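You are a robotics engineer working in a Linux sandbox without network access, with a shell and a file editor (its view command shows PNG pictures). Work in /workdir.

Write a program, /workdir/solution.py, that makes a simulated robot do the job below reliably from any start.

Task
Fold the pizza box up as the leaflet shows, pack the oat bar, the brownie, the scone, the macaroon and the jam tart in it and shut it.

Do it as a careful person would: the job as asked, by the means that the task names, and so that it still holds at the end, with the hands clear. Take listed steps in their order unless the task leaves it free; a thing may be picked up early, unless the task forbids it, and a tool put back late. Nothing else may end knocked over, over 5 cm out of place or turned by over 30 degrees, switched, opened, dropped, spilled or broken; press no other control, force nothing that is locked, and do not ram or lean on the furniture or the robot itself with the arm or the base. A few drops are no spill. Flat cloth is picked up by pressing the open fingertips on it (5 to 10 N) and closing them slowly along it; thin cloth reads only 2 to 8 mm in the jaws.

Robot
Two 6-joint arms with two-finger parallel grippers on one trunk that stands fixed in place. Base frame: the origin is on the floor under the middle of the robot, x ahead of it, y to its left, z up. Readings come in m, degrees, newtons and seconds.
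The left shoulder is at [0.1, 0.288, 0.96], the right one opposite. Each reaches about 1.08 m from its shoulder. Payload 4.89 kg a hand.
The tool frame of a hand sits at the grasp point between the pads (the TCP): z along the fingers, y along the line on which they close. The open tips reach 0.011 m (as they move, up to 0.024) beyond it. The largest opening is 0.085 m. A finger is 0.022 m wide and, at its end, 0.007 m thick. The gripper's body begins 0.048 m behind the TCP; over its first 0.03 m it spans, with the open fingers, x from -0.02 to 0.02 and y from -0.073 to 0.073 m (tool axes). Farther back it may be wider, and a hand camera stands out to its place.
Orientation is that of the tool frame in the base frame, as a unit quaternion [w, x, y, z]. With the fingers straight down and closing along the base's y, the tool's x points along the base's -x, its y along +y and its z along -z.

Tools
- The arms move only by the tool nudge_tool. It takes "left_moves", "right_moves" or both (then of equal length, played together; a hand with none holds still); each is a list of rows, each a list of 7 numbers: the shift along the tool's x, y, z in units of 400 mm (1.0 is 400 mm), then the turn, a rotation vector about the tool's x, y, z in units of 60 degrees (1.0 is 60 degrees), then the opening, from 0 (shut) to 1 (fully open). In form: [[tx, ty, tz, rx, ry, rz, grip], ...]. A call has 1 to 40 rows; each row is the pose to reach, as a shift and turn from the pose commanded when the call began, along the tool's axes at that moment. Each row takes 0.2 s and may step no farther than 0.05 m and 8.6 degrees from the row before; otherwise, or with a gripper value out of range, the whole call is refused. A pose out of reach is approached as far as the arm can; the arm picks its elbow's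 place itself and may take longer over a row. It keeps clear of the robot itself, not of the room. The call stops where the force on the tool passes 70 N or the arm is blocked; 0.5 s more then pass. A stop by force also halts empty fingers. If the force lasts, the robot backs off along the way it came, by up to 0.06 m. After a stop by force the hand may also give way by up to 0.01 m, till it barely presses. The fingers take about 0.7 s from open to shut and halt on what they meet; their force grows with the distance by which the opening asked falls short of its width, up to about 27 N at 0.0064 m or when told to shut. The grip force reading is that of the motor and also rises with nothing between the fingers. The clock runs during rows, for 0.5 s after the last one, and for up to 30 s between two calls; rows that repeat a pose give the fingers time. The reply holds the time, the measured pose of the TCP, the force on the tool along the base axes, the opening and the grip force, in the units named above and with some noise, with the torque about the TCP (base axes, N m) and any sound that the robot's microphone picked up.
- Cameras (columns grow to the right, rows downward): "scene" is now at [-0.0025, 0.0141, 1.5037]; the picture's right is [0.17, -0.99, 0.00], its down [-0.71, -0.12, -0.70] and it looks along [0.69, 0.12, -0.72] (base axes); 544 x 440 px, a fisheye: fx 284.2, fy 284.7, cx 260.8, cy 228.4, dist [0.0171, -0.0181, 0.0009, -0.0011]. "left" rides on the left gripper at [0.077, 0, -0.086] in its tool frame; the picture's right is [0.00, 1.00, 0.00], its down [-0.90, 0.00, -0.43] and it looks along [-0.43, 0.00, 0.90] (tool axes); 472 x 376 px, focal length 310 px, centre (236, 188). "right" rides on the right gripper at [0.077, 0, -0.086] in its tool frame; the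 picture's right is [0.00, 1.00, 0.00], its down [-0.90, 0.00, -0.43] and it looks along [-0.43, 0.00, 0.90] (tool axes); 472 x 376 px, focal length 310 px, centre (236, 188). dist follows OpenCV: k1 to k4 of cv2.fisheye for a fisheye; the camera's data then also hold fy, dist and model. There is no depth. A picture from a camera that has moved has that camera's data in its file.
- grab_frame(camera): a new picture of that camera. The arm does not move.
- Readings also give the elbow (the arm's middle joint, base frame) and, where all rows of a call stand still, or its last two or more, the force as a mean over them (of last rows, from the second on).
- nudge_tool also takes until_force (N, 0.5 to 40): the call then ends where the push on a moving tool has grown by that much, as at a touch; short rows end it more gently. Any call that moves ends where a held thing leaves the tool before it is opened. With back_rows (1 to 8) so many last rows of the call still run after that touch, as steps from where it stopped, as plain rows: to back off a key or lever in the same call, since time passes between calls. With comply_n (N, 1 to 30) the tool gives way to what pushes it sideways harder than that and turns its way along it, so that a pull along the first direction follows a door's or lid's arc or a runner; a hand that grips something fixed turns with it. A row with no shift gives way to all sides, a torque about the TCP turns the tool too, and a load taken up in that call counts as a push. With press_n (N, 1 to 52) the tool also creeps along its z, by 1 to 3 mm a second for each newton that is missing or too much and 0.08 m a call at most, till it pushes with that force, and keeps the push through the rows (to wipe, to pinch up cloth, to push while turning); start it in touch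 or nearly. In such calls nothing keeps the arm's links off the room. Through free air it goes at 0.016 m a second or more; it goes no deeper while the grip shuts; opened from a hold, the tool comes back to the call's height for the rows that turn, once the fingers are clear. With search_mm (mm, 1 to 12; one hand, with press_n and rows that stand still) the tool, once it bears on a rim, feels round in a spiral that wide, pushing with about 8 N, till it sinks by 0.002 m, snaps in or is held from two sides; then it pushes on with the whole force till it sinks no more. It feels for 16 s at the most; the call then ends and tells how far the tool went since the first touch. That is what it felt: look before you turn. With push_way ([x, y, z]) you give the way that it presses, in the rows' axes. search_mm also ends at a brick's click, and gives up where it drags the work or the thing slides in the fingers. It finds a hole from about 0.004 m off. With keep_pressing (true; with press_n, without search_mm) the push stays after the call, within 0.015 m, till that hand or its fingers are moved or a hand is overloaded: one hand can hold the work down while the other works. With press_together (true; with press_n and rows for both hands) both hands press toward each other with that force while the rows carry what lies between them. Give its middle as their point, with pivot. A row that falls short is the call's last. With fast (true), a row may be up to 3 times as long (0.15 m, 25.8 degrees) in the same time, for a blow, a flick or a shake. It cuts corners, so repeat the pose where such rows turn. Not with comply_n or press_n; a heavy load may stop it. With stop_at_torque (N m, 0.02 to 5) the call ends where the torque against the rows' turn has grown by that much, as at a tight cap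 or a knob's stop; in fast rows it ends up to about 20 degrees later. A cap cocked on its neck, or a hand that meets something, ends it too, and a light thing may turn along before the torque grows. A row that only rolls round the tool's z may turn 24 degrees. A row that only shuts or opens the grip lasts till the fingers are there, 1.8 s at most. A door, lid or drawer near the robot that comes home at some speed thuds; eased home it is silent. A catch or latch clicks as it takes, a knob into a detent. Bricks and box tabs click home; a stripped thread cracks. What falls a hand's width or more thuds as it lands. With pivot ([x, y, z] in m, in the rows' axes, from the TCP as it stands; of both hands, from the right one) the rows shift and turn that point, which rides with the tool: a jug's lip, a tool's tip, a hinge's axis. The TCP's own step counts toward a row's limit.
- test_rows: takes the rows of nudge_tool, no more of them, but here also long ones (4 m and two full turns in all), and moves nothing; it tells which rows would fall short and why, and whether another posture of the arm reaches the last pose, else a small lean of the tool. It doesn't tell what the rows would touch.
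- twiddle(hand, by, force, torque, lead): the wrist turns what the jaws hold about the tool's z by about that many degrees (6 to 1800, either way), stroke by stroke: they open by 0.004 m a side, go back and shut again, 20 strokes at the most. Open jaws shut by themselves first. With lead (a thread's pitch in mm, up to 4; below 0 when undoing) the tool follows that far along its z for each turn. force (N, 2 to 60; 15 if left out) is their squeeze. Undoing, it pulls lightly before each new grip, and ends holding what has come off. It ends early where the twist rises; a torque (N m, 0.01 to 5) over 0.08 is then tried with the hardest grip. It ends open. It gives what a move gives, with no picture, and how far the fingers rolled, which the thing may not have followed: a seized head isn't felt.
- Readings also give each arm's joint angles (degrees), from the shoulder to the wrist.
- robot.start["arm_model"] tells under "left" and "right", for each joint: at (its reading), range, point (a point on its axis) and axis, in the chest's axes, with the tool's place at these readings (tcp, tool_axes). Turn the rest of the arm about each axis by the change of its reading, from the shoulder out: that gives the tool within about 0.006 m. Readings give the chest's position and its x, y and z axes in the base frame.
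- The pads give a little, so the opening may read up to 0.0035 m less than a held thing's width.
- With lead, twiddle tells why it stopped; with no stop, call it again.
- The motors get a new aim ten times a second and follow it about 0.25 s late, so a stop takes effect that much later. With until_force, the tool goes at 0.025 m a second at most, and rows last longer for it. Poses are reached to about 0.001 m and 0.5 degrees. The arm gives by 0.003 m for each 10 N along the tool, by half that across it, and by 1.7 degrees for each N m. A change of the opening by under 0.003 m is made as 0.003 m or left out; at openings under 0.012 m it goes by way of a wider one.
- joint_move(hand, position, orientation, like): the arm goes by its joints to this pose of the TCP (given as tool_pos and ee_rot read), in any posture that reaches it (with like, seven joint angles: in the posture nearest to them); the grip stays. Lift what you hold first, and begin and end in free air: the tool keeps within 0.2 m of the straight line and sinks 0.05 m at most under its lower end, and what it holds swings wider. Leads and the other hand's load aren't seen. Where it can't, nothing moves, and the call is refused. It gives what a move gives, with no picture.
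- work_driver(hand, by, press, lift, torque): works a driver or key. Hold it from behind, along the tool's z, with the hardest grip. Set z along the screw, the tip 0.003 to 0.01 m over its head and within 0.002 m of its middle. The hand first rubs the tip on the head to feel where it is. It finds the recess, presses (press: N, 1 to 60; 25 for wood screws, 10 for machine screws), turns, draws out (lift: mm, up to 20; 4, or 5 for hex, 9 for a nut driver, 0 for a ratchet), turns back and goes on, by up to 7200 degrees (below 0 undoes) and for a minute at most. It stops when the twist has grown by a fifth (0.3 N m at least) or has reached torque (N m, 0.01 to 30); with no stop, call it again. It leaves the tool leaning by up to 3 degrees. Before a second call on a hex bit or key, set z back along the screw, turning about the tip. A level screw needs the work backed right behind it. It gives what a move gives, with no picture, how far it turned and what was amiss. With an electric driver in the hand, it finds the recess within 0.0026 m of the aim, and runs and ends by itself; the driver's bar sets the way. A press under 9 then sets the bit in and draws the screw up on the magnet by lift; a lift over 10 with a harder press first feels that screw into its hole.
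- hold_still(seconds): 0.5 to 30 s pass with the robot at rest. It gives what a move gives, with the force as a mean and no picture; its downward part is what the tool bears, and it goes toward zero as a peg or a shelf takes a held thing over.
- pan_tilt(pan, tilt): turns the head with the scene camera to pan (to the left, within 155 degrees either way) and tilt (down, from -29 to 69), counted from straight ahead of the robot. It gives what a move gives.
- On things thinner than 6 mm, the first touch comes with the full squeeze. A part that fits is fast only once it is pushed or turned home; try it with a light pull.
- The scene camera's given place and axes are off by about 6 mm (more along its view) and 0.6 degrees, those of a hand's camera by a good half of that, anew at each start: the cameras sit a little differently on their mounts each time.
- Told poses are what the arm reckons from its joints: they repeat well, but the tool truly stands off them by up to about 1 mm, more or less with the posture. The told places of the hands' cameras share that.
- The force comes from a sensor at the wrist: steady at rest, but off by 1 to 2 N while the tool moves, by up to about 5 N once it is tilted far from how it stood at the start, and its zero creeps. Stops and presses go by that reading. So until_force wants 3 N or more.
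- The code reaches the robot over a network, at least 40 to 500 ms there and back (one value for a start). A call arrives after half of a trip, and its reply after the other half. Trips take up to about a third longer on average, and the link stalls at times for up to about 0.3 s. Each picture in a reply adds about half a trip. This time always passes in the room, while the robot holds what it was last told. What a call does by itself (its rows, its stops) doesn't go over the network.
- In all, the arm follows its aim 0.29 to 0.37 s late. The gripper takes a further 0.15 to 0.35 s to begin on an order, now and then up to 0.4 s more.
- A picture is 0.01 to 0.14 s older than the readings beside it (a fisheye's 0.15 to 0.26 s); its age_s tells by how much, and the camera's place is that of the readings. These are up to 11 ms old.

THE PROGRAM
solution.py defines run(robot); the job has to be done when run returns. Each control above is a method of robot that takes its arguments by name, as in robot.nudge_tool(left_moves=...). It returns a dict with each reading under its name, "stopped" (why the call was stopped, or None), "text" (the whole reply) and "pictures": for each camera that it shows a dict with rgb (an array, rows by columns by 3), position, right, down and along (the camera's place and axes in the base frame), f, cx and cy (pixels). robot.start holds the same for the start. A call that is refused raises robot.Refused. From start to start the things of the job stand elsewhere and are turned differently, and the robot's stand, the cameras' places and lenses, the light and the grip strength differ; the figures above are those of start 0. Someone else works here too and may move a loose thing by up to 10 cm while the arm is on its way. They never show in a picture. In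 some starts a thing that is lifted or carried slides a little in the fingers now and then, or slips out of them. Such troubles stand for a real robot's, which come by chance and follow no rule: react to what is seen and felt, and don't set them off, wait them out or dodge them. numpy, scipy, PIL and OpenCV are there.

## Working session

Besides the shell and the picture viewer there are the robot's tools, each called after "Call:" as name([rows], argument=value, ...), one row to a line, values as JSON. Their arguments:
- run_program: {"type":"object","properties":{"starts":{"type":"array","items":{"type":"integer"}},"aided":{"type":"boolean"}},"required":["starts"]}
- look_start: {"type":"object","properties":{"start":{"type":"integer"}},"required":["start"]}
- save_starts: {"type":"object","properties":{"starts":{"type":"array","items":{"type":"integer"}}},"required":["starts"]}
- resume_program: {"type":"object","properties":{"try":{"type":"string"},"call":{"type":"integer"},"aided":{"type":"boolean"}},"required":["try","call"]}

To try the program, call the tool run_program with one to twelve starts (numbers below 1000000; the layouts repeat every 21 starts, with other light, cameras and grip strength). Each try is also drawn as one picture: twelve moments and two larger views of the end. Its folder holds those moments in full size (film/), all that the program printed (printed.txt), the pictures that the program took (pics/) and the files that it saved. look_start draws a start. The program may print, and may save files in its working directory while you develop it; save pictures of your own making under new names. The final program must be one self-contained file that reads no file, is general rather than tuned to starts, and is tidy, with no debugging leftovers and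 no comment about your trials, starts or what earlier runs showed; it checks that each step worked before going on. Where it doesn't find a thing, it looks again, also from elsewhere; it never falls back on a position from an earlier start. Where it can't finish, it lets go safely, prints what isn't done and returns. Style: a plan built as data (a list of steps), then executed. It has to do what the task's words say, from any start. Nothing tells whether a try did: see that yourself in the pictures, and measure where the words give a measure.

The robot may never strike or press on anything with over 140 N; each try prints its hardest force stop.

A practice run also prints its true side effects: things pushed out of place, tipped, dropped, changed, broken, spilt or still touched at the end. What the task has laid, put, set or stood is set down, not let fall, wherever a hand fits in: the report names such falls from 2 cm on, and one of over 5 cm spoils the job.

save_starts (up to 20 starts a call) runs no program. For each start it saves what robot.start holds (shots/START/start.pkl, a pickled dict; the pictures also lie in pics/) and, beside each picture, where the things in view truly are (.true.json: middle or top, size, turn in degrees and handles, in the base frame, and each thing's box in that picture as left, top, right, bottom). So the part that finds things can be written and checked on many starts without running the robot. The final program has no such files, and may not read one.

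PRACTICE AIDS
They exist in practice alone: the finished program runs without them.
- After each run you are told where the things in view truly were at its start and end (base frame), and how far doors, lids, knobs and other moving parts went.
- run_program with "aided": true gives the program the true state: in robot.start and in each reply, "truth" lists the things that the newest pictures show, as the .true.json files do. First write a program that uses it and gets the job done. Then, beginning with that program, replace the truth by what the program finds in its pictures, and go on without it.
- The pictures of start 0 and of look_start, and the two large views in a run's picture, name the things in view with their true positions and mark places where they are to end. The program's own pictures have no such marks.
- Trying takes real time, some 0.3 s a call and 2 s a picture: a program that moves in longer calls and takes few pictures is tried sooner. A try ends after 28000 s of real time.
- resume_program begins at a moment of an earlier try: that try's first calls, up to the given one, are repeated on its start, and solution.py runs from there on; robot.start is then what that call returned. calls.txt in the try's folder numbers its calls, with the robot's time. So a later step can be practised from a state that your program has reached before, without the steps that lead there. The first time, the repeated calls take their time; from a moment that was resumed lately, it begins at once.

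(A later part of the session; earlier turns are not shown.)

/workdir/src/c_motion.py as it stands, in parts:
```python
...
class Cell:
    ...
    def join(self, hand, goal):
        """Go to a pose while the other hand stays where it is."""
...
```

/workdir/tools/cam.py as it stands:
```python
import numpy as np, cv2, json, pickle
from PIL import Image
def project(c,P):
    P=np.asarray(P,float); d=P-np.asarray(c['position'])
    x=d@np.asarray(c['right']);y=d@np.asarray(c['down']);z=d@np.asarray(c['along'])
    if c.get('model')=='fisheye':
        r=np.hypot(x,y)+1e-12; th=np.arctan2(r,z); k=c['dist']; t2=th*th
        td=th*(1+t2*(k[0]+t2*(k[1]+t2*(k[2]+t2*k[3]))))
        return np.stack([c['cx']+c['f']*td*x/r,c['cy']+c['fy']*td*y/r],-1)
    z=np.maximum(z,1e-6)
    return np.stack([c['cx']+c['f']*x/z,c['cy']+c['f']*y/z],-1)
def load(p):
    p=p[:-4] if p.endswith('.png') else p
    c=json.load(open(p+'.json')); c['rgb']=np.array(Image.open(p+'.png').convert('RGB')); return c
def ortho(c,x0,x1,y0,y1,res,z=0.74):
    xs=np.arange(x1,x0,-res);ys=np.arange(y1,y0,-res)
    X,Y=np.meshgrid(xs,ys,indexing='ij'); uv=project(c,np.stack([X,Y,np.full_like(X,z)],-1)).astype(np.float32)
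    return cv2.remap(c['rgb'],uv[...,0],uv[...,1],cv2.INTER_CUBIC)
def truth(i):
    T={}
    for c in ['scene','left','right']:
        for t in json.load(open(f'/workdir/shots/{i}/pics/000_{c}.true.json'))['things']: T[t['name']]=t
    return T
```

```bash
cd /workdir; cat src/e_lid.py
```

```text
# ---------------------------------------------------------------- moving the carton and working its lid

def slide(cell, name, depth, nose, middle, elbow_room=0.0):
    """Pinch an upright wall and slide the carton square to the table, its base's middle this far from the edge.
    It goes to the place midway between the arms, plus middle, as far as nose keeps it off the board."""
    rig, table = cell.rig, cell.table
    cell.let_go()
    cell.look()
    start = cell.carton
    centre, R, half, _ = cell.fixtures["board"]
    board = table.local(centre + (grid(np.zeros(3), X, (1, 1), 0.05) * half) @ R.T).reshape(-1, 3)
    room = board[board[:, 0] < depth + 0.2, 1].min(initial=table.length) - nose
    along = min(room, middle - (table.corner + depth * table.inward)[1] / table.R[1, 1])
    while np.linalg.norm((table.corner + table.R @ (depth, along - 0.1, 0) - SHOULDER["right"])[:2]) < elbow_room:
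        depth += 0.005
    yaw = start.yaw + math.degrees(math.atan2(table.inward @ start.y, table.inward @ start.x))

    def way_by(aside):
        stops = [start.centre, table.corner + table.R @ (depth, min(along, table.local(start.centre)[1]) - aside, 0),
                 table.corner + table.R @ (depth, along, 0)]
        turned = [start.placed(stops[0] + (stops[1] - stops[0]) * t, start.yaw + (yaw - start.yaw) * t)
                  for t in np.linspace(0, 1, 5)]
        return turned + [start.placed(stops[2], yaw)]

    def board_gap(carton):
        return block_gap(np.c_[mark_places(carton, MARKS)[0], np.zeros(len(MARKS))], [cell.fixtures["board"]])

    way = max((way_by(aside) for aside in (0, 0.02, 0.04, 0.06)), key=lambda way: min(0.015, *map(board_gap, way[1:])))

    def pinch(carton, along, lean, flip):
        point, sideways, away, face = carton.plate(name)
        R = axes(-swing(away, sideways, lean)[0], flip * sideways)
        point = point + along * sideways + 0.03 * away + (0.0035 if name == "front wall" else 0) * face
        return Pose(point - R[:, 2] * tip_depth(0), R)

    def stroke(_, along, lean, flip):
        grasps = [pinch(carton, along, lean, flip) for carton in way]
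        return 0.0002 * abs(lean) + 0.05 * abs(along), [grasps[0].shifted(0.06 * Z).opened(0.5), grasps[0].opened(0.5),
                                                         *grasps, grasps[-1].shifted(0.06 * Z).opened(0.4)]

    hand, _, _, poses = cell.alone(stroke, [(0, -0.04, 0.04), (0, -15, 15, -30, 30), FLIPS])
    cell.glance(hand)
    if rig.move(hand, poses[1:2], step=0.005, until_force=5):
        raise Failed(f"the fingers came down on the {name}")
    rig.grip(hand, 0)
    if not 0.001 < rig.width(hand) < 0.012:
        raise Failed(f"the {name} is not between the fingers")
    rig.move(hand, poses[2:-1], step=0.012)
    rig.grip(hand, 0.4)
    rig.move(hand, poses[-1:], step=0.025)
    cell.carton = way[-1]
    cell.look()
    if abs(table.local(cell.carton.centre)[0] - depth) > 0.008 or abs(cell.carton.yaw - yaw) > 3:
        raise Failed("the carton did not come along")
    cell.berth = (name, depth, nose, middle, elbow_room), cell.carton.centre, cell.carton.yaw


def adrift(cell, allowed):
    """Whether the carton lies off the place to which it was last slid."""
    if not cell.berth:
        return False
    _, centre, yaw = cell.berth
    return np.linalg.norm(cell.carton.centre - centre) + 0.002 * abs(cell.carton.yaw - yaw) > allowed


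def lid_state(total):
    return {"back wall": min(total, 90), "lid": max(total - 90, 0)}


def raise_lid(cell, spots, seconds):
    """Reach under the lid where it overhangs the table and swing it up with the back wall."""
    rig = cell.rig
    cell.carton = cell.carton.folded({"base": 0})
    if adrift(cell, 0.012):
        slide(cell, *cell.berth[0])
    width = 0.087 if cell.carton.angles["near wing"] > 45 else 0.117

    def under(carton, R, total):
        point, _, away, face = carton.folded(lid_state(total)).plate("lid")
        tips = point + 0.03 * away - carton.x * width - face * CARD / 2 + R[:, 2] * 0.012
        across = unit(cross(away, R[:, 2]))
        across *= np.sign(across @ face)
        return Pose(tips - across * tip_reach(R, across) - R[:, 2] * tip_depth(0), R)

    def stroke(carton, veer, lean, roll):
        z = leaning(turn(Z, veer) @ -carton.x, lean)
        arc = [under(carton, axes(z, turn(z, roll) @ Z), total) for total in (0, 25, 50, 75, 90)]
        beside = arc[0].shifted(-0.008 * Z - 0.035 * carton.x)
        cost = 0.0001 * abs(veer) + 0.0003 * abs(lean - 58) + 0.003 * (roll % 180 > 0)
        return cost, [beside.shifted(0.09 * Z), beside, arc[0].shifted(-0.008 * Z), *arc, arc[2].shifted(-0.05 * carton.x)]

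    hand, _, poses = cell.together(stroke, [(0, -20, 20, -35, 35, 50), (48, 56, 65), (0, 90, 180, 270)], spots,
                                   with_children("back wall"), [lid_state(total) for total in (50, 75, 92)])
    if adrift(cell, 0.012):
        raise Failed("the carton has left the table's edge")
    arc = [under(cell.carton, poses[0].R, total) for total in np.arange(0, 91, 5)]
    rig.move(hand, poses[1:3], step=0.015, dwell=1)
    idle = rig.force(hand)
    rig.move(hand, arc, dwell=1)
    borne = np.linalg.norm(rig.force(hand) - idle)
    note("raised", hand, borne)
    probe(cell)
    rig.wait(seconds)
    rig.move(hand, [*arc[:7:-1], arc[8].shifted(-0.05 * cell.carton.x)])
    cell.rise(hand)
    cell.carton = cell.carton.folded({"back wall": 38 if borne > 1.5 else 0})
    cell.look(focus=(0, -0.08), watch=either("back wall", 38, 31, 45, 24, 52, 12, 0))
    if cell.carton.angles["back wall"] < 18:
        raise Failed("the back wall did not stay up")


def lay_lid(cell, spots):
    """Lay the lid back on the table, which backs it while its wings and flap are folded; the tray then tips up a little."""
    begin = cell.carton.angles["back wall"] + 12

    def stroke(carton, x, sideways, flip):
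        R, cost = finger_axes(-carton.y, 0, sideways, flip)
        poses = []
        for total in np.linspace(begin, 0, 8):
            point, _, away, face = carton.folded(lid_state(total)).plate("lid")
            touch = point + 0.02 * away + x * carton.x + face * CARD / 2 + 0.011 * carton.y
            poses.append(Pose(touch - carton.x * (R[:, 2] @ carton.x) * tip_depth(0) + Z * tip_reach(R, -Z), R))
        return cost + 0.02 * abs(x), [poses[0].shifted(0.04 * Z), *poses]

    hand, _, poses = cell.together(stroke, [(0, 0.04), (0, -15, 15), FLIPS], spots, with_children("back wall"),
                                   [lid_state(begin - 12)])
    cell.rig.move(hand, poses[1:], step=0.01)
    cell.rig.press(hand, 14)
    cell.rig.wait(4)
    note("laid", hand, cell.rig.force(hand), cell.rig.tip_height(hand) - cell.top)
    cell.rise(hand)
    cell.carton = cell.carton.folded({"back wall": 0})
    cell.look(focus=(0, -0.12), watch=either("back wall", 6, 13, 24, 38))
    if cell.carton.angles["back wall"] > 12:
        raise Failed("the lid did not stay down")
    cell.carton = cell.carton.folded({"back wall": 0, "base": 0.5})


HELD_TO = 146                  # how far the lid is swung while the other hand bears on the front wall
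TUCKING = range(163, 171)      # the part of its swing in which the flap passes that wall's top
TUCKED = 174                   # how far it goes on before the flap is let go
AJAR = [{"back wall": wall, "lid": lid} for wall, lid in ((51, 50), (47, 30), (76, 58), (86, 76), (88, 92))]


def shut_by(carton):
    return carton.angles["back wall"] + carton.angles["lid"]


def press_home(cell, hand):
    """With a fingertip on the lid: push it down to its stop and give its creases time to set."""
    rig = cell.rig
    rig.press(hand, 12)
    note("home", rig.tip_height(hand) - cell.top, rig.force(hand))
    probe(cell, OTHER[hand])
    rig.wait(9)
    rig.shift(hand, 0.06 * Z, step=0.006)
    probe(cell, hand)
    cell.carton = cell.carton.folded({**lid_state(180), "near wing": 88, "far wing": 88, "flap": 90})


def swing_lid(cell):
    """One hand swings the lid over from behind its crease; the other bears on the front wall, then tucks the flap in."""
    rig, carton = cell.rig, cell.carton
    begin = 34 if carton.angles["lid"] < 15 else 60

    def swung(total):
        return carton.folded(lid_state(total))

    def behind(veer, x, roll, total):
        """Near the crease at first, which keeps the back wall up; then farther out, which takes less force."""
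        point, _, away, face = swung(total).plate("lid")
        toward = turn(Z, veer) @ -carton.y
        z = leaning(toward, np.interp(total, (60, 150), (66, 30)))
        R = axes(z, turn(z, roll) @ toward)
        tips, out = R[:, 2] * tip_depth(0), np.interp(total, (HELD_TO - 3, HELD_TO), (0.045, 0.09))
        return Pose(point + out * away + x * carton.x - face * (CARD / 2 + tip_reach(R, face) - tips @ face) - tips, R)

    def push(_, veer, x, roll, back):
        arc = [behind(veer, x, roll, total) for total in (*np.linspace(begin, HELD_TO - 3, 5), HELD_TO, TUCKING[0], 180)]
        return 0.0001 * (abs(veer) + abs(roll)) + 0.05 * (abs(x) + back), [arc[0].shifted(-back * carton.y), *arc]

    def guide(_, x, lean, sideways, flip):
        """Above the front wall, on it, standing off, against the flap as it comes down, and away."""
        down = leaning(carton.y, lean)
        R = axes(down + carton.x * math.tan(math.radians(sideways)), flip * carton.y)
        tips = R[:, 2] * tip_depth(0)
        on_wall = Pose(carton.at(x, 0.096, 0.053) - tips - down * (tip_reach(R, down) - tips @ down), R)
        inner = tips - 0.011 * flip * R[:, 0] - 0.007 * abs(R[2, 1]) * Z
        tuck = []
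        for total in TUCKING:
            crease = swung(total).crease("flap")[0] - carton.centre
            drop = min(0.026, crease[2] - 0.056 - 0.015 * math.tan(math.radians(lean)))
            tuck.append(Pose(carton.at(x, crease @ carton.y + CARD / 2 - 0.12 * drop, crease[2] - drop) - inner, R))
        poses = [on_wall.shifted(0.05 * Z), on_wall, tuck[0].shifted(0.042 * carton.y), *tuck,
                 tuck[-1].shifted(0.02 * carton.y + 0.015 * Z), on_wall.shifted(0.05 * Z + 0.02 * carton.y)]
        return 0.0002 * abs(sideways) + 0.0003 * abs(lean - 24) + 0.05 * abs(x) + 0.02 * (flip < 0), poses

    def clears_lid(hood):
        meetings = [(1, HELD_TO - 12, ()), (1, HELD_TO, ()), (2, HELD_TO + 8, ()), (2, TUCKING[0], ()),
                    (3, TUCKING[0], ["flap"])]
        return all(block_gap(balls(hood.hand, hood.poses[k])[4:], swung(total).blocks([*FRONT, *touched])) > 0.001
                   for k, total, touched in meetings)

    hand = min(HANDS, key=lambda hand: SHOULDER[hand] @ carton.y)
    pushes = cell.options(push, [(0, -20, 20, -35, 35, -50, 50), (0, -0.04, 0.04), (0, -30, 30), (0.04, 0.07, 0.1)], [hand])
    pushes = [entry for entry in cell.rank(pushes, []) if block_gap(balls(hand, entry[1].poses[0]), carton.blocks()) > 0.006]
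    guides = cell.options(guide, [(0, -0.045, 0.045), (24, 18, 30), (0, 15, -15, 28, -28, 40), FLIPS], [OTHER[hand]])
    guides = [entry for entry in cell.rank(guides, []) if clears_lid(entry[1])]
    pairs = [(a[0] + b[0] + 1.5 * min(gap, ROOMY), a[1], b[1], a[2])
             for a, b in itertools.product(pushes, guides) if (gap := ball_gap(a[2], b[2])) > 0.005]
    if not pairs:
        raise OutOfReach("the hands cannot both get at the lid")
    _, pusher, hood, swept = max(pairs, key=lambda pair: pair[0])
    above, on_wall, standing_off, *tucking = hood.poses
    note("lid", pusher.choice, hood.choice, len(pushes), len(guides), len(pairs))

    def swing_on(start, end):
        arc = [behind(*pusher.choice[:3], total) for total in np.linspace(start, end, 2 + int(end - start) // 3)]
        if rig.move(hand, arc, dwell=1, until_force=15):
            raise Failed("the lid catches on something")
        note("swung", end, rig.force(hand))
        probe(cell, hood.hand); probe(cell, hand)

    def tuck_in():
        cell.carton = swung(TUCKING[0])
        seen = cell.fit(cell.view(hood.hand), [lid_state(TUCKING[0] - 8)])
        slid = cell.carton.centre - carton.centre
        if not seen or np.linalg.norm(slid) > 0.018:
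            raise Failed("the box has slid away under the lid")
        *tuck, loose, away = (pose.shifted(slid) for pose in tucking)
        rig.move(hood.hand, tuck[:1], step=0.005, dwell=1)
        arc = [behind(*pusher.choice[:3], total) for total in range(TUCKING[0], TUCKED + 1)]
        rig.move_both({hand: arc, hood.hand: tuck + tuck[-1:] * (len(arc) - len(tuck))})
        note("tucked", rig.force(hand), rig.force(hood.hand))
        rig.move(hood.hand, [loose, away], step=0.012)

    cell.make_way(hand, swept)
    cell.travel(hand, pusher.poses[0])
    cell.join(hood.hand, above)
    cell.glance(hood.hand)
    rig.move(hood.hand, [on_wall.shifted(0.003 * Z)], step=0.02)
    rig.press(hood.hand, 22, keep_pressing=True)
    note("hood", hood.hand, rig.place(hood.hand) - on_wall.p)
    if abs(rig.place(hood.hand)[2] - on_wall.p[2] + 0.002) > 0.004:
        raise Failed("the guiding hand missed the front wall")
    cell.springs = AJAR
    try:
        rig.move(hand, pusher.poses[1:2], step=0.012)
        swing_on(begin, HELD_TO)
        rig.shift(hood.hand, 0.012 * Z + 0.006 * carton.y, step=0.006)
        rig.settle(hood.hand)
        rig.move(hood.hand, [standing_off], step=0.015)
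        swing_on(HELD_TO, TUCKING[0])
        tuck_in()
        swing_on(TUCKED, 180)
        press_home(cell, hand)
    finally:
        reached = np.argmin([np.linalg.norm(pose.p - rig.aim[hand].p) for pose in pusher.poses])
        rig.move(hand, pusher.poses[:reached][::-1], step=0.02)
        rig.trail[hand].clear()
        rig.trail[hood.hand].clear()


def press_lid(cell):
    """Push home a lid that stands ajar with its flap tucked in."""
    def stroke(carton, *lean):
        R, cost = finger_axes(carton.y, *lean)
        point, _, away, face = carton.plate("lid")
        pose = Pose(point + 0.1 * away - 0.006 * face - R[:, 2] * tip_depth(0) * [1, 1, 0] + Z * tip_reach(R, -Z), R)
        return cost, [pose.shifted(0.06 * Z), pose]

    hand, _, _, poses = cell.alone(stroke, [(0, -15, 15, -30), (0, -15, 15, -30, 30), FLIPS])
    cell.rig.move(hand, poses[1:], step=0.01)
    press_home(cell, hand)


def shut_lid(cell):
    cell.look(focus=(0, -0.02), watch=cell.springs or either("back wall", 37, 30, 44))
    if shut_by(cell.carton) < 160:
        swing_lid(cell)
    else:
        press_lid(cell)
    cell.rig.wait(5)
    cell.springs = cell.unsure = AJAR
    cell.look(watch=AJAR, slant=40)
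    cell.unsure = []
    if shut_by(cell.carton) < 177 or abs(cell.carton.angles["back wall"] - 88) > 5:
        raise Failed("the lid did not stay shut")


def clear_hands(cell):
    for hand in HANDS:
        if not cell.park(hand, height=cell.top + 0.3):
            raise Failed(f"the {hand} hand has no free way back")
```

```bash
cd /workdir; ls; ls tools; ls runs/058_start439/pics | head -150 | grep png | tr '\n' ' '; ls runs/058_start439/pics | grep png | tr '\n' ' '
```

```text
__pycache__
build.sh
final.sh
pics
runs
shots
solution.py
src
start0
tools
view
all.sh
base.py
c1.py
cam.py
d1.py
dent.py
dn.py
e1.py
f1.py
kin.py
lg.py
lib.py
m1.py
m2.py
mock.py
mont.py
ortho1.py
ov.py
p1.py
p2.py
p3.py
pdata.py
resume.py
s1.py
show.py
sub.py
sum.py
t1.py
v1.py
000_left.png 000_right.png 000_scene.png 006_scene.png 009_scene.png 011_scene.png 016_left.png 020_left.png 024_left.png 030_right.png 034_right.png 038_right.png 057_left.png 075_left.png 085_left.png 094_left.png 097_left.png 107_left.png 115_left.png 131_left.png 141_left.png 154_left.png 175_right.png 188_right.png 208_left.png 230_left.png 240_left.png 243_left.png 268_left.png 271_left.png 277_left.png 281_left.png 289_left.png 296_right.png 306_right.png 315_right.png 326_right.png 340_right.png 349_right.png 364_right.png 372_right.png 387_right.png 396_right.png 405_right.png 415_right.png 421_right.png 424_left.png 432_right.png 435_scene.png 438_left.png 442_left.png 451_scene.png 459_left.png 462_left.png 465_scene.png 468_left.png 471_left.png 481_left.png 487_scene.png 489_scene.png 492_left.png 495_scene.png 498_left.png 502_left.png 505_left.png 508_left.png 511_left.png 514_left.png 517_left.png 521_left.png 531_scene.png 539_left.png 542_left.png 545_left.png 548_left.png 000_left.png 000_right.png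 000_scene.png 006_scene.png 009_scene.png 011_scene.png 016_left.png 020_left.png 024_left.png 030_right.png 034_right.png 038_right.png 057_left.png 075_left.png 085_left.png 094_left.png 097_left.png 107_left.png 115_left.png 131_left.png 141_left.png 154_left.png 175_right.png 188_right.png 208_left.png 230_left.png 240_left.png 243_left.png 268_left.png 271_left.png 277_left.png 281_left.png 289_left.png 296_right.png 306_right.png 315_right.png 326_right.png 340_right.png 349_right.png 364_right.png 372_right.png 387_right.png 396_right.png 405_right.png 415_right.png 421_right.png 424_left.png 432_right.png 435_scene.png 438_left.png 442_left.png 451_scene.png 459_left.png 462_left.png 465_scene.png 468_left.png 471_left.png 481_left.png 487_scene.png 489_scene.png 492_left.png 495_scene.png 498_left.png 502_left.png 505_left.png 508_left.png 511_left.png 514_left.png 517_left.png 521_left.png 531_scene.png 539_left.png 542_left.png 545_left.png 548_left.png 551_left.png 554_left.png 557_left.png 561_left.png 566_left.png 569_left.png 572_left.png 575_left.png 578_left.png 581_left.png 584_left.png 589_scene.png 591_scene.png 594_left.png 597_scene.png 600_left.png 603_left.png 606_left.png 609_left.png 613_left.png 617_left.png 620_left.png 623_left.png 626_left.png 629_left.png 632_left.png 637_right.png 642_scene.png 644_scene.png 647_right.png 650_scene.png 653_left.png 657_left.png 660_left.png 663_left.png 666_left.png 669_left.png 672_left.png 675_left.png 678_left.png 681_left.png 684_left.png 687_right.png 692_scene.png 694_scene.png 697_right.png 700_scene.png 703_left.png 706_right.png 709_left.png 713_right.png 717_left.png 721_left.png 724_left.png 727_left.png 730_right.png 734_left.png 737_left.png 741_left.png 
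```

```bash
cd /workdir; cat src/b_sight.py | sed -n 1,140p
```

```text
# ---------------------------------------------------------------- pictures

class View:
    """A picture, its camera, and the balls of the arms that may hide things from it."""

    def __init__(self, name, picture, arms, mount):
        self.name, self.lens, self.arms = name, picture, arms
        self.shape = np.array(picture["rgb"].shape[:2])
        self.white = None
        self.mount(mount)

    def rgb(self):
        return cv2.GaussianBlur(np.asarray(self.lens["rgb"], np.float32), (0, 0), 0.6)

    def palest(self):
        rgb = self.rgb[::4, ::4].reshape(-1, 3)
        return np.median(rgb[rgb[:, 2] >= np.percentile(rgb[:, 2], 90)], 0)

    def shades(self):
        return np.dstack([tint(self.rgb) / 0.09, np.log(self.rgb[..., 1] + 8) / 0.4])

    def looks(self):
        """Hue and the log of colourfulness, which glare leaves alone, the log of brightness, and the grain."""
        r, g, b = cv2.split((cv2.GaussianBlur(self.rgb, (0, 0), 0.8) + 4) / (np.float32(self.white) + 4))
        blue = np.log(self.rgb[..., 2] + 4)
        grain = cv2.GaussianBlur(np.minimum(np.abs(blue - cv2.GaussianBlur(blue, (0, 0), 2.5)), 0.08), (0, 0), 2)
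        return np.dstack([np.degrees(np.arctan2(g - b, r - g)), np.log(np.hypot(g - b, r - g) + 1e-4), np.log(g), grain])

    def mount(self, error):
        """Correct the camera's told place by a shift and a turn in its own axes, and by its arm's level offset."""
        told = np.stack([self.lens[key] for key in ("right", "down", "along")], 1)
        self.place = self.lens["position"] + told @ error[:3] + (*error[6:], 0)
        self.R = told @ cv2.Rodrigues(np.array(error[3:6]))[0]

    def pixels(self, points):
        seen, lens = (points - self.place) @ self.R, self.lens
        if lens.get("model") == "fisheye":
            aside = np.hypot(seen[..., 0], seen[..., 1]) + 1e-9
            angle = np.arctan2(aside, seen[..., 2])
            scale = angle * np.polyval([*lens["dist"][::-1], 1], angle ** 2) / aside
        else:
            scale = 1 / np.maximum(seen[..., 2], 1e-3)
        return seen[..., :2] * scale[..., None] * [lens["f"], lens.get("fy", lens["f"])] + [lens["cx"], lens["cy"]]

    def at(self, pixels, layers=None):
        flat = pixels.reshape(len(pixels), -1, 2).astype(np.float32)
        layers = self.rgb if layers is None else layers
        return cv2.remap(layers, flat, None, cv2.INTER_LINEAR).reshape(pixels.shape[:-1] + layers.shape[2:])

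    def sees(self, points):
        pixels = self.pixels(points)
        inside = ((pixels > 3) & (pixels < self.shape[::-1] - 4)).all(-1)
        return inside & in_sight(self.place, self.R[:, 2], points, self.arms)


def in_sight(eye, along, points, arms):
    """Whether points lie ahead of an eye with no ball of the arms in between."""
    rays = (points - eye).astype(np.float32)
    length = np.linalg.norm(rays, axis=-1)
    rays /= length[..., None]
    free = rays @ along > 0.55
    for *centre, radius in arms:
        to = centre - eye
        if to @ to > (radius + 0.02) ** 2:
            ahead = rays @ to
            free &= (ahead < math.sqrt(to @ to - (radius * 1.1) ** 2)) | (ahead > length)
    return free


def grid(centre, x, half, pitch):
    """Points of a level raster: rows run along x, columns to its left."""
    rows, columns = (np.arange(-round(h / pitch), round(h / pitch) + 1) * pitch for h in half)
    return centre + rows[:, None, None] * x + columns[None, :, None] * cross(Z, x)


def tint(rgb):
    """How much more red than green and green than blue a colour has, whatever its brightness."""
    return -np.diff(np.log(rgb + 8), axis=-1)


def stencil(polygons, shape):
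    mask = np.zeros(shape, np.uint8)
    for polygon in polygons:
        cv2.fillConvexPoly(mask, cv2.convexHull(np.round(np.clip(polygon, -3e3, 3e3) * 16).astype(np.int32)), 1, shift=4)
    return mask


def grown(mask, cells):
    size = 2 * abs(cells) + 1
    change = cv2.dilate if cells > 0 else cv2.erode
    return change(mask.astype(np.uint8), cv2.getStructuringElement(cv2.MORPH_ELLIPSE, (size, size))) > 0


def shadows(carton, eye):
    """Each panel as it covers the table when seen from the eye."""
    return [eye + (c - eye) * ((carton.centre[2] - eye[2]) / (c[:, 2:] - eye[2])) for c in map(carton.corners, PANELS)]


def covered(carton, eye, points):
    """The cells of a raster that the carton covers."""
    steps = np.stack([points[0, 1] - points[0, 0], points[1, 0] - points[0, 0]], 1)
    return stencil([(c - points[0, 0]) @ steps / (steps[:, 0] @ steps[:, 0]) for c in shadows(carton, eye)], points.shape[:2])


# ---------------------------------------------------------------- finding the carton

def search_carton(view, guess, reach, turns):
    """The place within reach of a guess where the carton's outline covers card and has none around it, with a score."""
    pitch = 0.005
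    points = grid(guess.centre, X, (reach + 0.43, reach + 0.43), pitch)
    rgb, seen = view.at(view.pixels(points)), view.sees(points)
    brightness = np.percentile(rgb[seen][:, 1], 85) if seen.any() else 1.0
    card = (np.clip((rgb[..., 1] - rgb[..., 2]) / brightness, 0, 0.3) - 0.13) * seen
    patch, best = grid(guess.centre, X, (0.43, 0.43), pitch), (-1.0, guess)
    for yaw in guess.yaw + turns:
        inside = covered(guess.placed(guess.centre, yaw), view.place, patch) > 0
        ring = grown(inside, 6) & ~inside
        weights = inside / inside.sum() - ring / ring.sum()
        scores = cv2.matchTemplate(card.astype(np.float32), weights.astype(np.float32), cv2.TM_CCORR)
        row, column = np.unravel_index(scores.argmax(), scores.shape)
        if scores[row, column] > best[0]:
            best = (scores[row, column], guess.placed(points[row + len(patch) // 2, column + len(patch) // 2], yaw))
    return best


def outline_marks():
    """Points along the panels' edges, except at the tabs: panel, place (along, away) and the edge's direction."""
    marks = []
    for k, panel in enumerate(PANELS.values()):
        corners = np.array(panel.outline)
        for a, b in zip(corners, np.roll(corners, -1, 0)):
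            length = np.linalg.norm(b - a)
            count = int(length / 0.006)
            marks += [(k, *(a + (b - a) * t / count), *(b - a) / length) for t in range(1, count)]
    return np.array([mark for mark in marks if mark[0] != list(PANELS).index("inner wall") or not 0.032 < abs(mark[1]) < 0.07])
```

```bash
cd /workdir; mkdir -p view; cat > /tmp/mont.py <<'E'
import sys,cv2,numpy as np
out,cols,scale=sys.argv[1],int(sys.argv[2]),float(sys.argv[3])
ims=[]
for f in sys.argv[4:]:
    im=cv2.imread(f); im=cv2.resize(im,(int(472*scale),int(376*scale)),interpolation=cv2.INTER_CUBIC if scale>1 else cv2.INTER_AREA)
    cv2.putText(im,'/'.join(f.split('/')[-3::2]),(4,14),0,0.45,(0,0,255),1); ims.append(im)
while len(ims)%cols: ims.append(ims[0]*0)
cv2.imwrite(out,np.vstack([np.hstack(ims[i:i+cols]) for i in range(0,len(ims),cols)]))
E
P=runs/058_start439/pics; python3 /tmp/mont.py view/a.png 3 1.0 $P/468_left.png $P/471_left.png $P/481_left.png $P/492_left.png $P/498_left.png $P/502_left.png $P/505_left.png $P/508_left.png $P/511_left.png $P/514_left.png $P/517_left.png $P/521_left.png; sed -n 430,470p runs/058_start439/calls.txt | tr '\n' ';'
```

```text
430 1055.6 s nudge_tool;431 1057.6 s nudge_tool;432 1058.7 s pan_tilt;433 1059.9 s hold_still;434 1060.0 s grab_frame;435 1061.2 s hold_still;436 1061.3 s grab_frame;437 1065.2 s nudge_tool;438 1066.4 s hold_still;439 1066.5 s grab_frame;440 1067.7 s pan_tilt;441 1068.9 s hold_still;442 1068.9 s grab_frame;443 1073.8 s nudge_tool;444 1075.0 s hold_still;445 1075.0 s grab_frame;446 1084.5 s nudge_tool;447 1085.8 s nudge_tool;448 1087.0 s hold_still;449 1087.0 s grab_frame;450 1088.8 s nudge_tool;451 1090.0 s hold_still;452 1090.1 s grab_frame;453 1093.4 s nudge_tool;454 1094.6 s hold_still;455 1094.6 s grab_frame;456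 1097.9 s nudge_tool;457 1099.1 s hold_still;458 1099.2 s grab_frame;459 1102.5 s nudge_tool;460 1103.7 s hold_still;461 1103.7 s grab_frame;462 1106.6 s nudge_tool;463 1107.8 s hold_still;464 1107.9 s grab_frame;465 1118.6 s nudge_tool;466 1119.8 s nudge_tool;467 1121.0 s hold_still;468 1121.0 s grab_frame;469 1122.1 s nudge_tool;470 1123.7 s nudge_tool;
```

View /workdir/view/a.png

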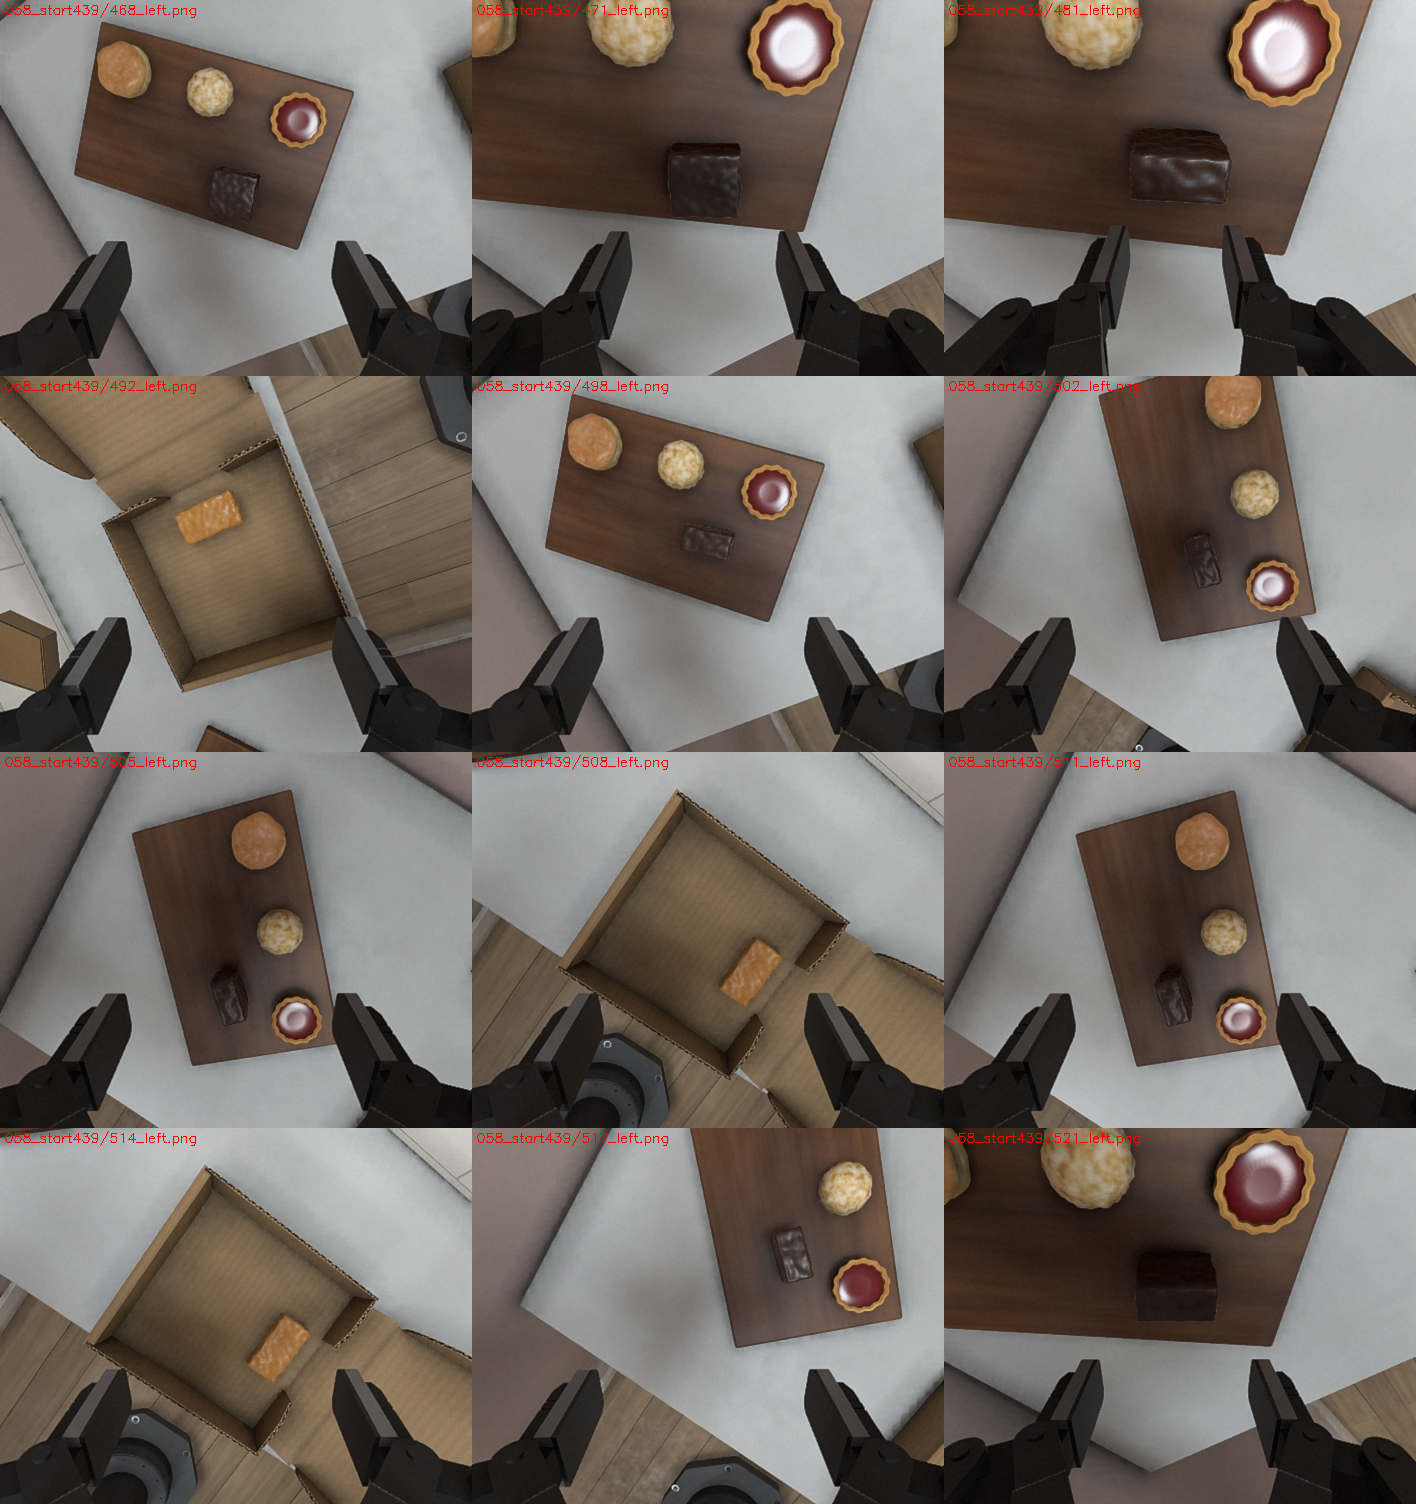

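```bash
cd /workdir; grep -H "between the fingers" runs/0[3-5]*/printed.txt | grep "pack" | sed 's/printed.txt//' ; echo; ls -d runs/05*_start* | wc -l; for s in 422 433 438 423 440; do echo "-- $s"; cat runs/058_start$s/printed.txt; done; nproc
```

```text
runs/051_start110/:pack the oat bar: the oat bar is not between the fingers
runs/051_start110/:pack the oat bar: the oat bar is not between the fingers
runs/051_start110/:pack the oat bar: the oat bar is not between the fingers
runs/051_start110/:pack the oat bar: the oat bar is not between the fingers
runs/051_start110/:pack the oat bar: the oat bar is not between the fingers
runs/054_start212/:pack the macaroon: the macaroon is not between the fingers
runs/054_start223/:pack the brownie: the brownie is not between the fingers
runs/054_start226/:pack the jam tart: the jam tart is not between the fingers
runs/056_start360/:pack the scone: the scone is not between the fingers
runs/056_start368/:pack the macaroon: the macaroon is not between the fingers
runs/056_start372/:pack the brownie: the brownie is not between the fingers
runs/056_start373/:pack the jam tart: the jam tart is not between the fingers
runs/056_start413/:pack the macaroon: the macaroon is not between the fingers
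runs/058_start423/:pack the jam tart: the jam tart is not between the fingers
runs/058_start424/:pack the brownie: the brownie is not between the fingers
runs/058_start439/:pack the brownie: the brownie is not between the fingers
runs/058_start440/:pack the scone: the scone is not between the fingers

87
-- 422
fold the near side up: the near side did not come up with the finger
fold the near side up: the left hand was stopped: stopped in row 5 (right hand): the force on the tool passed its limit at 70 N (the readings are from after the stop); the commanded pose is now the measured one
The box is folded, packed and shut.
-- 433
fold the near side up: the left hand was stopped: stopped in row 3 (right hand): the force on the tool passed its limit at 70 N (the readings are from after the stop); the commanded pose is now the measured one
draw the blank to the table's edge: the right hand was stopped: stopped in row 5 (right hand): the force on the tool passed its limit at 70 N (the readings are from after the stop) (hand on the other arm); the commanded pose is now the measured one
The box is folded, packed and shut.
-- 438
fold the near side up: the near side did not come up with the finger
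fold the near side up: the near side did not come up with the finger
The box is folded, packed and shut.
-- 423
roll the front wall over its ears and lock it: the inner wall did not roll over
bring the lid within reach of both hands: the carton did not come along
pack the jam tart: the jam tart is not between the fingers
The box is folded, packed and shut.
-- 440
roll the front wall over its ears and lock it: the inner wall did not roll over
pack the scone: the scone is not between the fingers
The box is folded, packed and shut.
2
```

```bash
cd /workdir; ls runs/058_start433 runs/058_start433/film; ls runs/058_start433/pics | grep png | head -40 | tr '\n' ' '; sed -n 30,135p runs/058_start433/calls.txt | tr '\n' ';'
```

```text
runs/058_start433:
calls.txt
film
film.png
pics
printed.txt
solution.py

runs/058_start433/film:
00_0s.png
01_65s.png
02_113s.png
03_217s.png
04_392s.png
05_549s.png
06_761s.png
07_946s.png
08_1240s.png
09_1430s.png
10_1494s.png
11_1657s.png
000_left.png 000_right.png 000_scene.png 006_scene.png 009_scene.png 011_scene.png 015_left.png 021_left.png 025_left.png 031_right.png 035_right.png 039_right.png 058_left.png 080_scene.png 082_scene.png 085_right.png 094_left.png 121_left.png 131_left.png 142_scene.png 144_scene.png 147_left.png 150_left.png 153_left.png 162_left.png 171_left.png 186_left.png 195_left.png 208_left.png 228_right.png 241_right.png 260_left.png 282_left.png 291_left.png 316_left.png 319_left.png 326_left.png 329_left.png 337_left.png 344_right.png 30 66.9 s grab_frame;31 72.3 s nudge_tool;32 77.3 s nudge_tool;33 79.0 s nudge_tool;34 82.9 s nudge_tool;35 84.5 s nudge_tool;36 90.2 s nudge_tool;37 95.6 s nudge_tool;38 100.7 s nudge_tool;39 103.3 s nudge_tool;40 107.2 s nudge_tool;41 108.7 s hold_still;42 109.0 s grab_frame;43 111.5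 s nudge_tool;44 113.1 s nudge_tool;45 115.7 s nudge_tool;46 117.0 s nudge_tool;47 120.3 s nudge_tool;48 122.2 s nudge_tool;49 123.8 s nudge_tool;50 125.0 s nudge_tool;51 132.2 s nudge_tool;52 133.6 s nudge_tool;53 135.1 s nudge_tool;54 136.4 s nudge_tool;55 140.4 s nudge_tool;56 145.5 s nudge_tool;57 146.9 s pan_tilt;58 148.4 s hold_still;59 148.7 s grab_frame;60 150.4 s hold_still;61 150.7 s grab_frame;62 156.9 s nudge_tool;63 158.3 s hold_still;64 158.7 s grab_frame;65 166.7 s nudge_tool;66 170.8 s nudge_tool;67 173.3 s nudge_tool;68 181.5 s nudge_tool;69 182.9 s hold_still;70 183.3 s grab_frame;71 188.7 s nudge_tool;72 190.2 s nudge_tool;73 192.8 s nudge_tool;74 195.0 s nudge_tool;75 198.3 s nudge_tool;76 200.2 s nudge_tool;77 201.7 s nudge_tool;78 203.7 s nudge_tool;79 207.2 s nudge_tool;80 208.6 s nudge_tool;81 209.9 s nudge_tool;82 212.5 s nudge_tool;83 213.9 s nudge_tool;84 217.3 s nudge_tool;85 219.3 s nudge_tool;86 221.2 s nudge_tool;87 223.1 s nudge_tool;88 226.7 s nudge_tool;89 228.1 s nudge_tool;90 229.4 s nudge_tool;91 235.9 s nudge_tool;92 237.4 s hold_still;93 237.7 s grab_frame;94 243.2 s nudge_tool;95 250.6 s nudge_tool;96 260.4 s hold_still;97 263.4 s nudge_tool;98 264.9 s nudge_tool;99 271.0 s nudge_tool;100 272.4 s hold_still;101 272.8 s grab_frame;102 274.6 s nudge_tool;103 276.1 s nudge_tool;104 277.4 s nudge_tool;105 279.5 s nudge_tool;106 284.7 s nudge_tool;107 289.4 s nudge_tool;108 290.8 s pan_tilt;109 292.2 s hold_still;110 292.6 s grab_frame;111 294.2 s hold_still;112 294.6 s grab_frame;113 299.1 s nudge_tool;114 300.5 s hold_still;115 300.9 s grab_frame;116 302.4 s nudge_tool;117 303.9 s hold_still;118 304.2 s grab_frame;119 307.7 s nudge_tool;120 309.1 s hold_still;121 309.5 s grab_frame;122 313.1 s nudge_tool;123 314.8 s nudge_tool;124 318.6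 s nudge_tool;125 320.3 s nudge_tool;126 321.8 s nudge_tool;127 325.0 s nudge_tool;128 326.4 s hold_still;129 326.8 s grab_frame;130 331.4 s nudge_tool;131 340.5 s nudge_tool;132 344.9 s nudge_tool;133 347.4 s nudge_tool;134 351.8 s nudge_tool;135 353.2 s hold_still;
```

```bash
cd /workdir; cat tools/m2.py; cat tools/all.sh; cat tools/resume.py; cat tools/mock.py | head -80
```

```text
"""Kinematic dry run of the whole plan: real scene picture for the room, perfect looks."""
import sys; sys.path.insert(0,'/workdir/tools')
from mock import *
from cam import truth
import io,contextlib
def go(i,verbose):
    S=load(); X,Y,Z=np.eye(3); r=Mock(i); T=truth(i); S.TRUTH.update(T)
    arms0=np.vstack([S.balls(h,S.Rig(r).aim[h]) for h in S.HANDS]); scene=S.View('scene',r.start['pictures']['scene'],arms0,np.zeros(8))
    b=T['pizza box']; true=S.Carton([*b['centre'][:2],0.74],(b['yaw'])%360-180)
    S.head_view=lambda cell,p:scene; S.search_carton=lambda *a:(0.2,true)
    S.fit_carton=lambda c,*a,**k:(c,[]); S.Cell.view=lambda s,c:scene; S.likeness=lambda *a:None; S.note=(lambda *a:print(*a) if a[0]=='lid' else None)
    ft=S.find_table
    def table(v,c):
        t=ft(v,c); L=max(t.length,1.18) if i%21 in(3,16,17,19,14) else t.length
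        if i%21==3: return S.Table(t.corner+t.R[:,1]*(t.length+0.1-1.18),t.inward,1.18,t.depth)
        return t._replace(length=L)
    S.find_table=table; S.feel_table=(lambda f:lambda c:(f(c),0.74)[1])(S.feel_table)
    counts=[]
    def fit(s,view,watch):
        h=s.last; v=s.foresee(h,s.rig.aim[h]); a,b=s.telling(s.carton,v,S.contour(s.carton,v)); counts.append((int(a.sum()),int(b.sum()))); return True
    S.Cell.fit=fit; S.Cell.glance=lambda s,h:None
    tr=S.Cell.travel
    def travel(s,h,g): s.last=h; tr(s,h,g)
    S.Cell.travel=travel
    P={n:S.Pastry(np.array([*T[n]['centre'][:2],0.75]),T[n]['yaw']) for n in S.PASTRIES}
    def spot(cell,h): cell.pastries=dict(P); return P
    S.spot_pastries=spot; S.fit_pastry=lambda v,k,a,f:(1,[p for p in P.values() if np.allclose(p.foot,f)][0]); S.Rig.feels_load=lambda s,h:True; S.probe=lambda *a:None; mp=S.move_pastry
    def move_pastry(cell,n,sl):
        s=mp(cell,n,sl); k=S.PASTRIES[n]; P[n]=S.Pastry(s,cell.carton.yaw+k.heading); d=np.linalg.norm(s-cell.carton.at(*k.slot,0.003))
        if d>0.001: print(i,n,'slot off',d)
        return s
    S.move_pastry=move_pastry
    nudge=r.nudge_tool
    def nud(until_force=None,**k):
        rows=k.get('left_moves') or k.get('right_moves'); h='left' if 'left_moves' in k else 'right'
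        fn=[f.function for f in __import__('inspect').stack(0)[1:5]]
        touch=until_force and ('lift_edge' in fn or 'feel_table' in fn) and 'together' not in fn and 'hold' not in fn
        z0=r.P[h][0].copy(); out=nudge(until_force=until_force if touch else None,**k)
        if not k.get('press_n'):
            f=np.array([0,0,0.])
            if fn[0]=='move' and fn[1] in ('along_arc','push_over','raise_front','raise_lid') and not touch and (fn[1]!='raise_lid' or len(rows)>15): f=np.array([0,0,9.])
            r.f[h]=list(f); out=r.read(out['stopped'])
        elif k['press_n']>=50: out['text']='heard: click, click'
        elif k['press_n'] in(22,45): r.P[h][0]=r.P[h][0]-0.005*Z; out=r.read()
        if 'roll_wall' in fn: out[h+'_gripper_width']=0.0092
        out[h+'_finger_force']=3
        return out
    r.nudge_tool=nud
    info=[]; team=S.Cell.team
    def team2(s,*a):
        o,hold,body=team(s,*a); sw=np.vstack(S.sweep(o.hand,o.poses)); info.append(f"{o.hand[0]}{o.choice}{'H' if hold else 'k'}{S.ball_gap(sw,body)*1000:.0f}"); return o,hold,body
    S.Cell.team=team2; alone=S.Cell.alone
    def alone2(s,st,ch,blocks=(),without=()):
        o=alone(s,st,ch,blocks,without); g=min(s.room_gap(b,blocks,without) for b in S.sweep(o.hand,o.poses)); info.append(f"{o.hand[0]}{o.choice[-6:]}g{g*1000:.0f}"); return o
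    S.Cell.alone=alone2
    cell=S.Cell(r); t0=time.time()
    import os; J=os.environ.get('JIT'); rng=np.random.default_rng(int(J or 0)*100+i)
    if J:
        fb=S.find_board; db=np.r_[rng.uniform(-0.012,0.012,2),0]; S.find_board=lambda *a:(lambda b:b._replace(centre=b.centre+db))(fb(*a))
    import os,pickle
    FROM=os.environ.get('FROM'); f=f'/tmp/m2_{i}.pkl'; snaps=pickle.load(open(f,'rb')) if FROM else {}
    for st in S.PLAN:
        if FROM:
            if not st.says.startswith(FROM): continue
            FROM=None; d,PP,P0=snaps[st.says]; S.restore(cell,d); r.P=PP; cell.rig.reading=r.read(); P.update({k:S.Pastry(*v) for k,v in P0.items()})
            if os.environ.get('DIAG'): exec(open(os.environ['DIAG']).read(),{**vars(S),'cell':cell,'S':S,'P':P,'st':st,'i':i}); return
        import copy; snaps[st.says]=(S.snapshot(cell),copy.deepcopy(r.P),{k:tuple(v) for k,v in P.items()}); pickle.dump(snaps,open(f,'wb'))
        t1=time.time(); info.clear(); n=len(counts)
        try: st.action(cell,*st.arguments)
        except S.Failed as e: print(i,'FAILED',st.says,e,info); return
        if J and st.action is S.slide: cell.carton=cell.carton.placed(cell.carton.centre+np.r_[rng.uniform(-0.005,0.005,2),0],cell.carton.yaw+rng.uniform(-1.5,1.5))
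        if verbose: print(f"T{r.t:.0f} cpu{time.time()-t1:.1f}",st.says,*info,counts[n:])
    print(i,'ok sim',round(r.t),'calls',r.n,'cpu',round(time.time()-t0),'looks',len(counts),'weakest',sorted(counts,key=min)[:3])
for a in sys.argv[1:]: go(int(a.rstrip('v')),a.endswith('v'))
#!/bin/sh
cd /workdir; python3 tools/m2.py 0 1 2 3 4 5 6 7 8 9 10 > /tmp/m2a.txt 2>&1 & python3 tools/m2.py 11 12 13 14 15 16 17 18 19 20 > /tmp/m2b.txt 2>&1; wait; cat /tmp/m2a.txt /tmp/m2b.txt | cut -c1-200
"""resume.py RUN 'step prefix' ['last step prefix'] [extra.py]: builds solution.py that goes on from that step."""
import sys,os,pickle,base64,subprocess
sys.path.insert(0,'/workdir/tools'); os.chdir('/workdir'); subprocess.run('./build.sh')
from lg import *
run,pre=sys.argv[1:3]; last=sys.argv[3] if len(sys.argv)>3 else ''
name=lambda p:[s.says for s in S.PLAN if s.says.startswith(p)][0]
f=f'runs/{run}/snaps.pkl'
if os.path.exists(f):
    d=[v for k,v in pickle.load(open(f,'rb')).items() if k.startswith(pre)][0]
else:
    L=log(run); k=[i for i,e in enumerate(L) if e['step'].startswith(pre)][0]; e=L[k]
    calls=[l.split() for l in open(f'runs/{run}/calls.txt')]; grabs=[int(c[0]) for c in calls if c[-1]=='grab_frame']
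    d=dict(carton=e['carton'],table=e['table'],fixtures=e['fixtures'],pastries=e['pastries'],mounts={x['camera']:x['mount'] for x in L},call=grabs[k-1]-1 if k>8 else 26,
           lens={x['camera']:{a:b for a,b in x['picture'].items() if a!='rgb'} for x in L})
d['step']=name(os.environ.get('AS',pre))
open('src/res.py','w').write(f"import pickle,base64\nRESUME=pickle.loads(base64.b64decode({base64.b64encode(pickle.dumps(d))!r}))\nONLY={last and name(last)!r}\n"+(open(sys.argv[4]).read() if len(sys.argv)>4 else ''))
subprocess.run(['./build.sh','res.py']); print('try',run,'call',d['call'])
import numpy as np, pickle, sys, time, importlib.util
from scipy.spatial.transform import Rotation as Rot
def load():
    sp=importlib.util.spec_from_file_location('sol','/workdir/solution.py'); m=importlib.util.module_from_spec(sp); sp.loader.exec_module(m); return m
class Mock:
    class Refused(Exception): pass
    def __init__(s,start=10,poses=None):
        s.start=pickle.load(open(f'/workdir/shots/{start}/start.pkl','rb')); s.t=0; s.n=0; s.P={}; s.f={'left':[0,0,0],'right':[0,0,0]}
        for h in('left','right'):
            w,x,y,z=s.start[h+'_ee_rot']; s.P[h]=[np.array(s.start[h+'_tool_pos']),Rot.from_quat([x,y,z,w]).as_matrix(),1.0]
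        if poses:
            s.P.update({h:list(v) for h,v in poses.items()}); s.start={**s.start,**s.read()}
    def read(s,stopped=None):
        r={'t':s.t,'stopped':stopped,'text':'','pictures':{}}; s.n+=1
        for h,(p,R,g) in s.P.items():
            x,y,z,w=Rot.from_matrix(R).as_quat(); r.update({h+'_tool_pos':list(p),h+'_ee_rot':[w,x,y,z],h+'_force':s.f[h],h+'_moment':[0,0,0],h+'_gripper_width':max(g*0.085,0.003),h+'_finger_force':0,h+'_joint angles':[0]*7})
        return r
    def nudge_tool(s,left_moves=None,right_moves=None,until_force=None,press_n=None,**kw):
        for h,rows in(('left',left_moves),('right',right_moves)):
            if not rows: continue
            assert len(rows)<=40; p0,R0,_=s.P[h]; p,R=p0,R0
            for r in rows[:max(1,len(rows)//2)] if until_force else rows:
                q=p0+R0@np.array(r[:3])*0.4; Q=R0@Rot.from_rotvec(np.array(r[3:6])*60,degrees=True).as_matrix()
                assert np.linalg.norm(q-p)<0.05 and Rot.from_matrix(R.T@Q).magnitude()<np.radians(8.6) and 0<=r[6]<=1,(r,np.linalg.norm(q-p))
                p,R=q,Q; s.t+=0.2
            s.P[h]=[p,R,r[6]]; s.f[h]=[0,0,press_n or 0]
        s.t+=0.8; return s.read('touch' if until_force else None)
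    def hold_still(s,seconds): s.t+=seconds; return s.read()
    def grab_frame(s,camera): return s.read()
    def pan_tilt(s,**k): return s.read()
```

```bash
cd /workdir; P=runs/058_start433/pics; python3 /tmp/mont.py view/a.png 3 1.0 $P/058_left.png $P/080_scene.png $P/094_left.png $P/121_left.png $P/131_left.png $P/142_scene.png; cat $P/131_left.json
```

```text
{"position": [0.7647, 0.1224, 1.0673], "right": [0.558, -0.8279, 0.0557], "down": [-0.8261, -0.5478, 0.1329], "along": [-0.0795, -0.1202, -0.9896], "f": 309.6, "cx": 236.0, "cy": 188.0, "age_s": 0.094}
```

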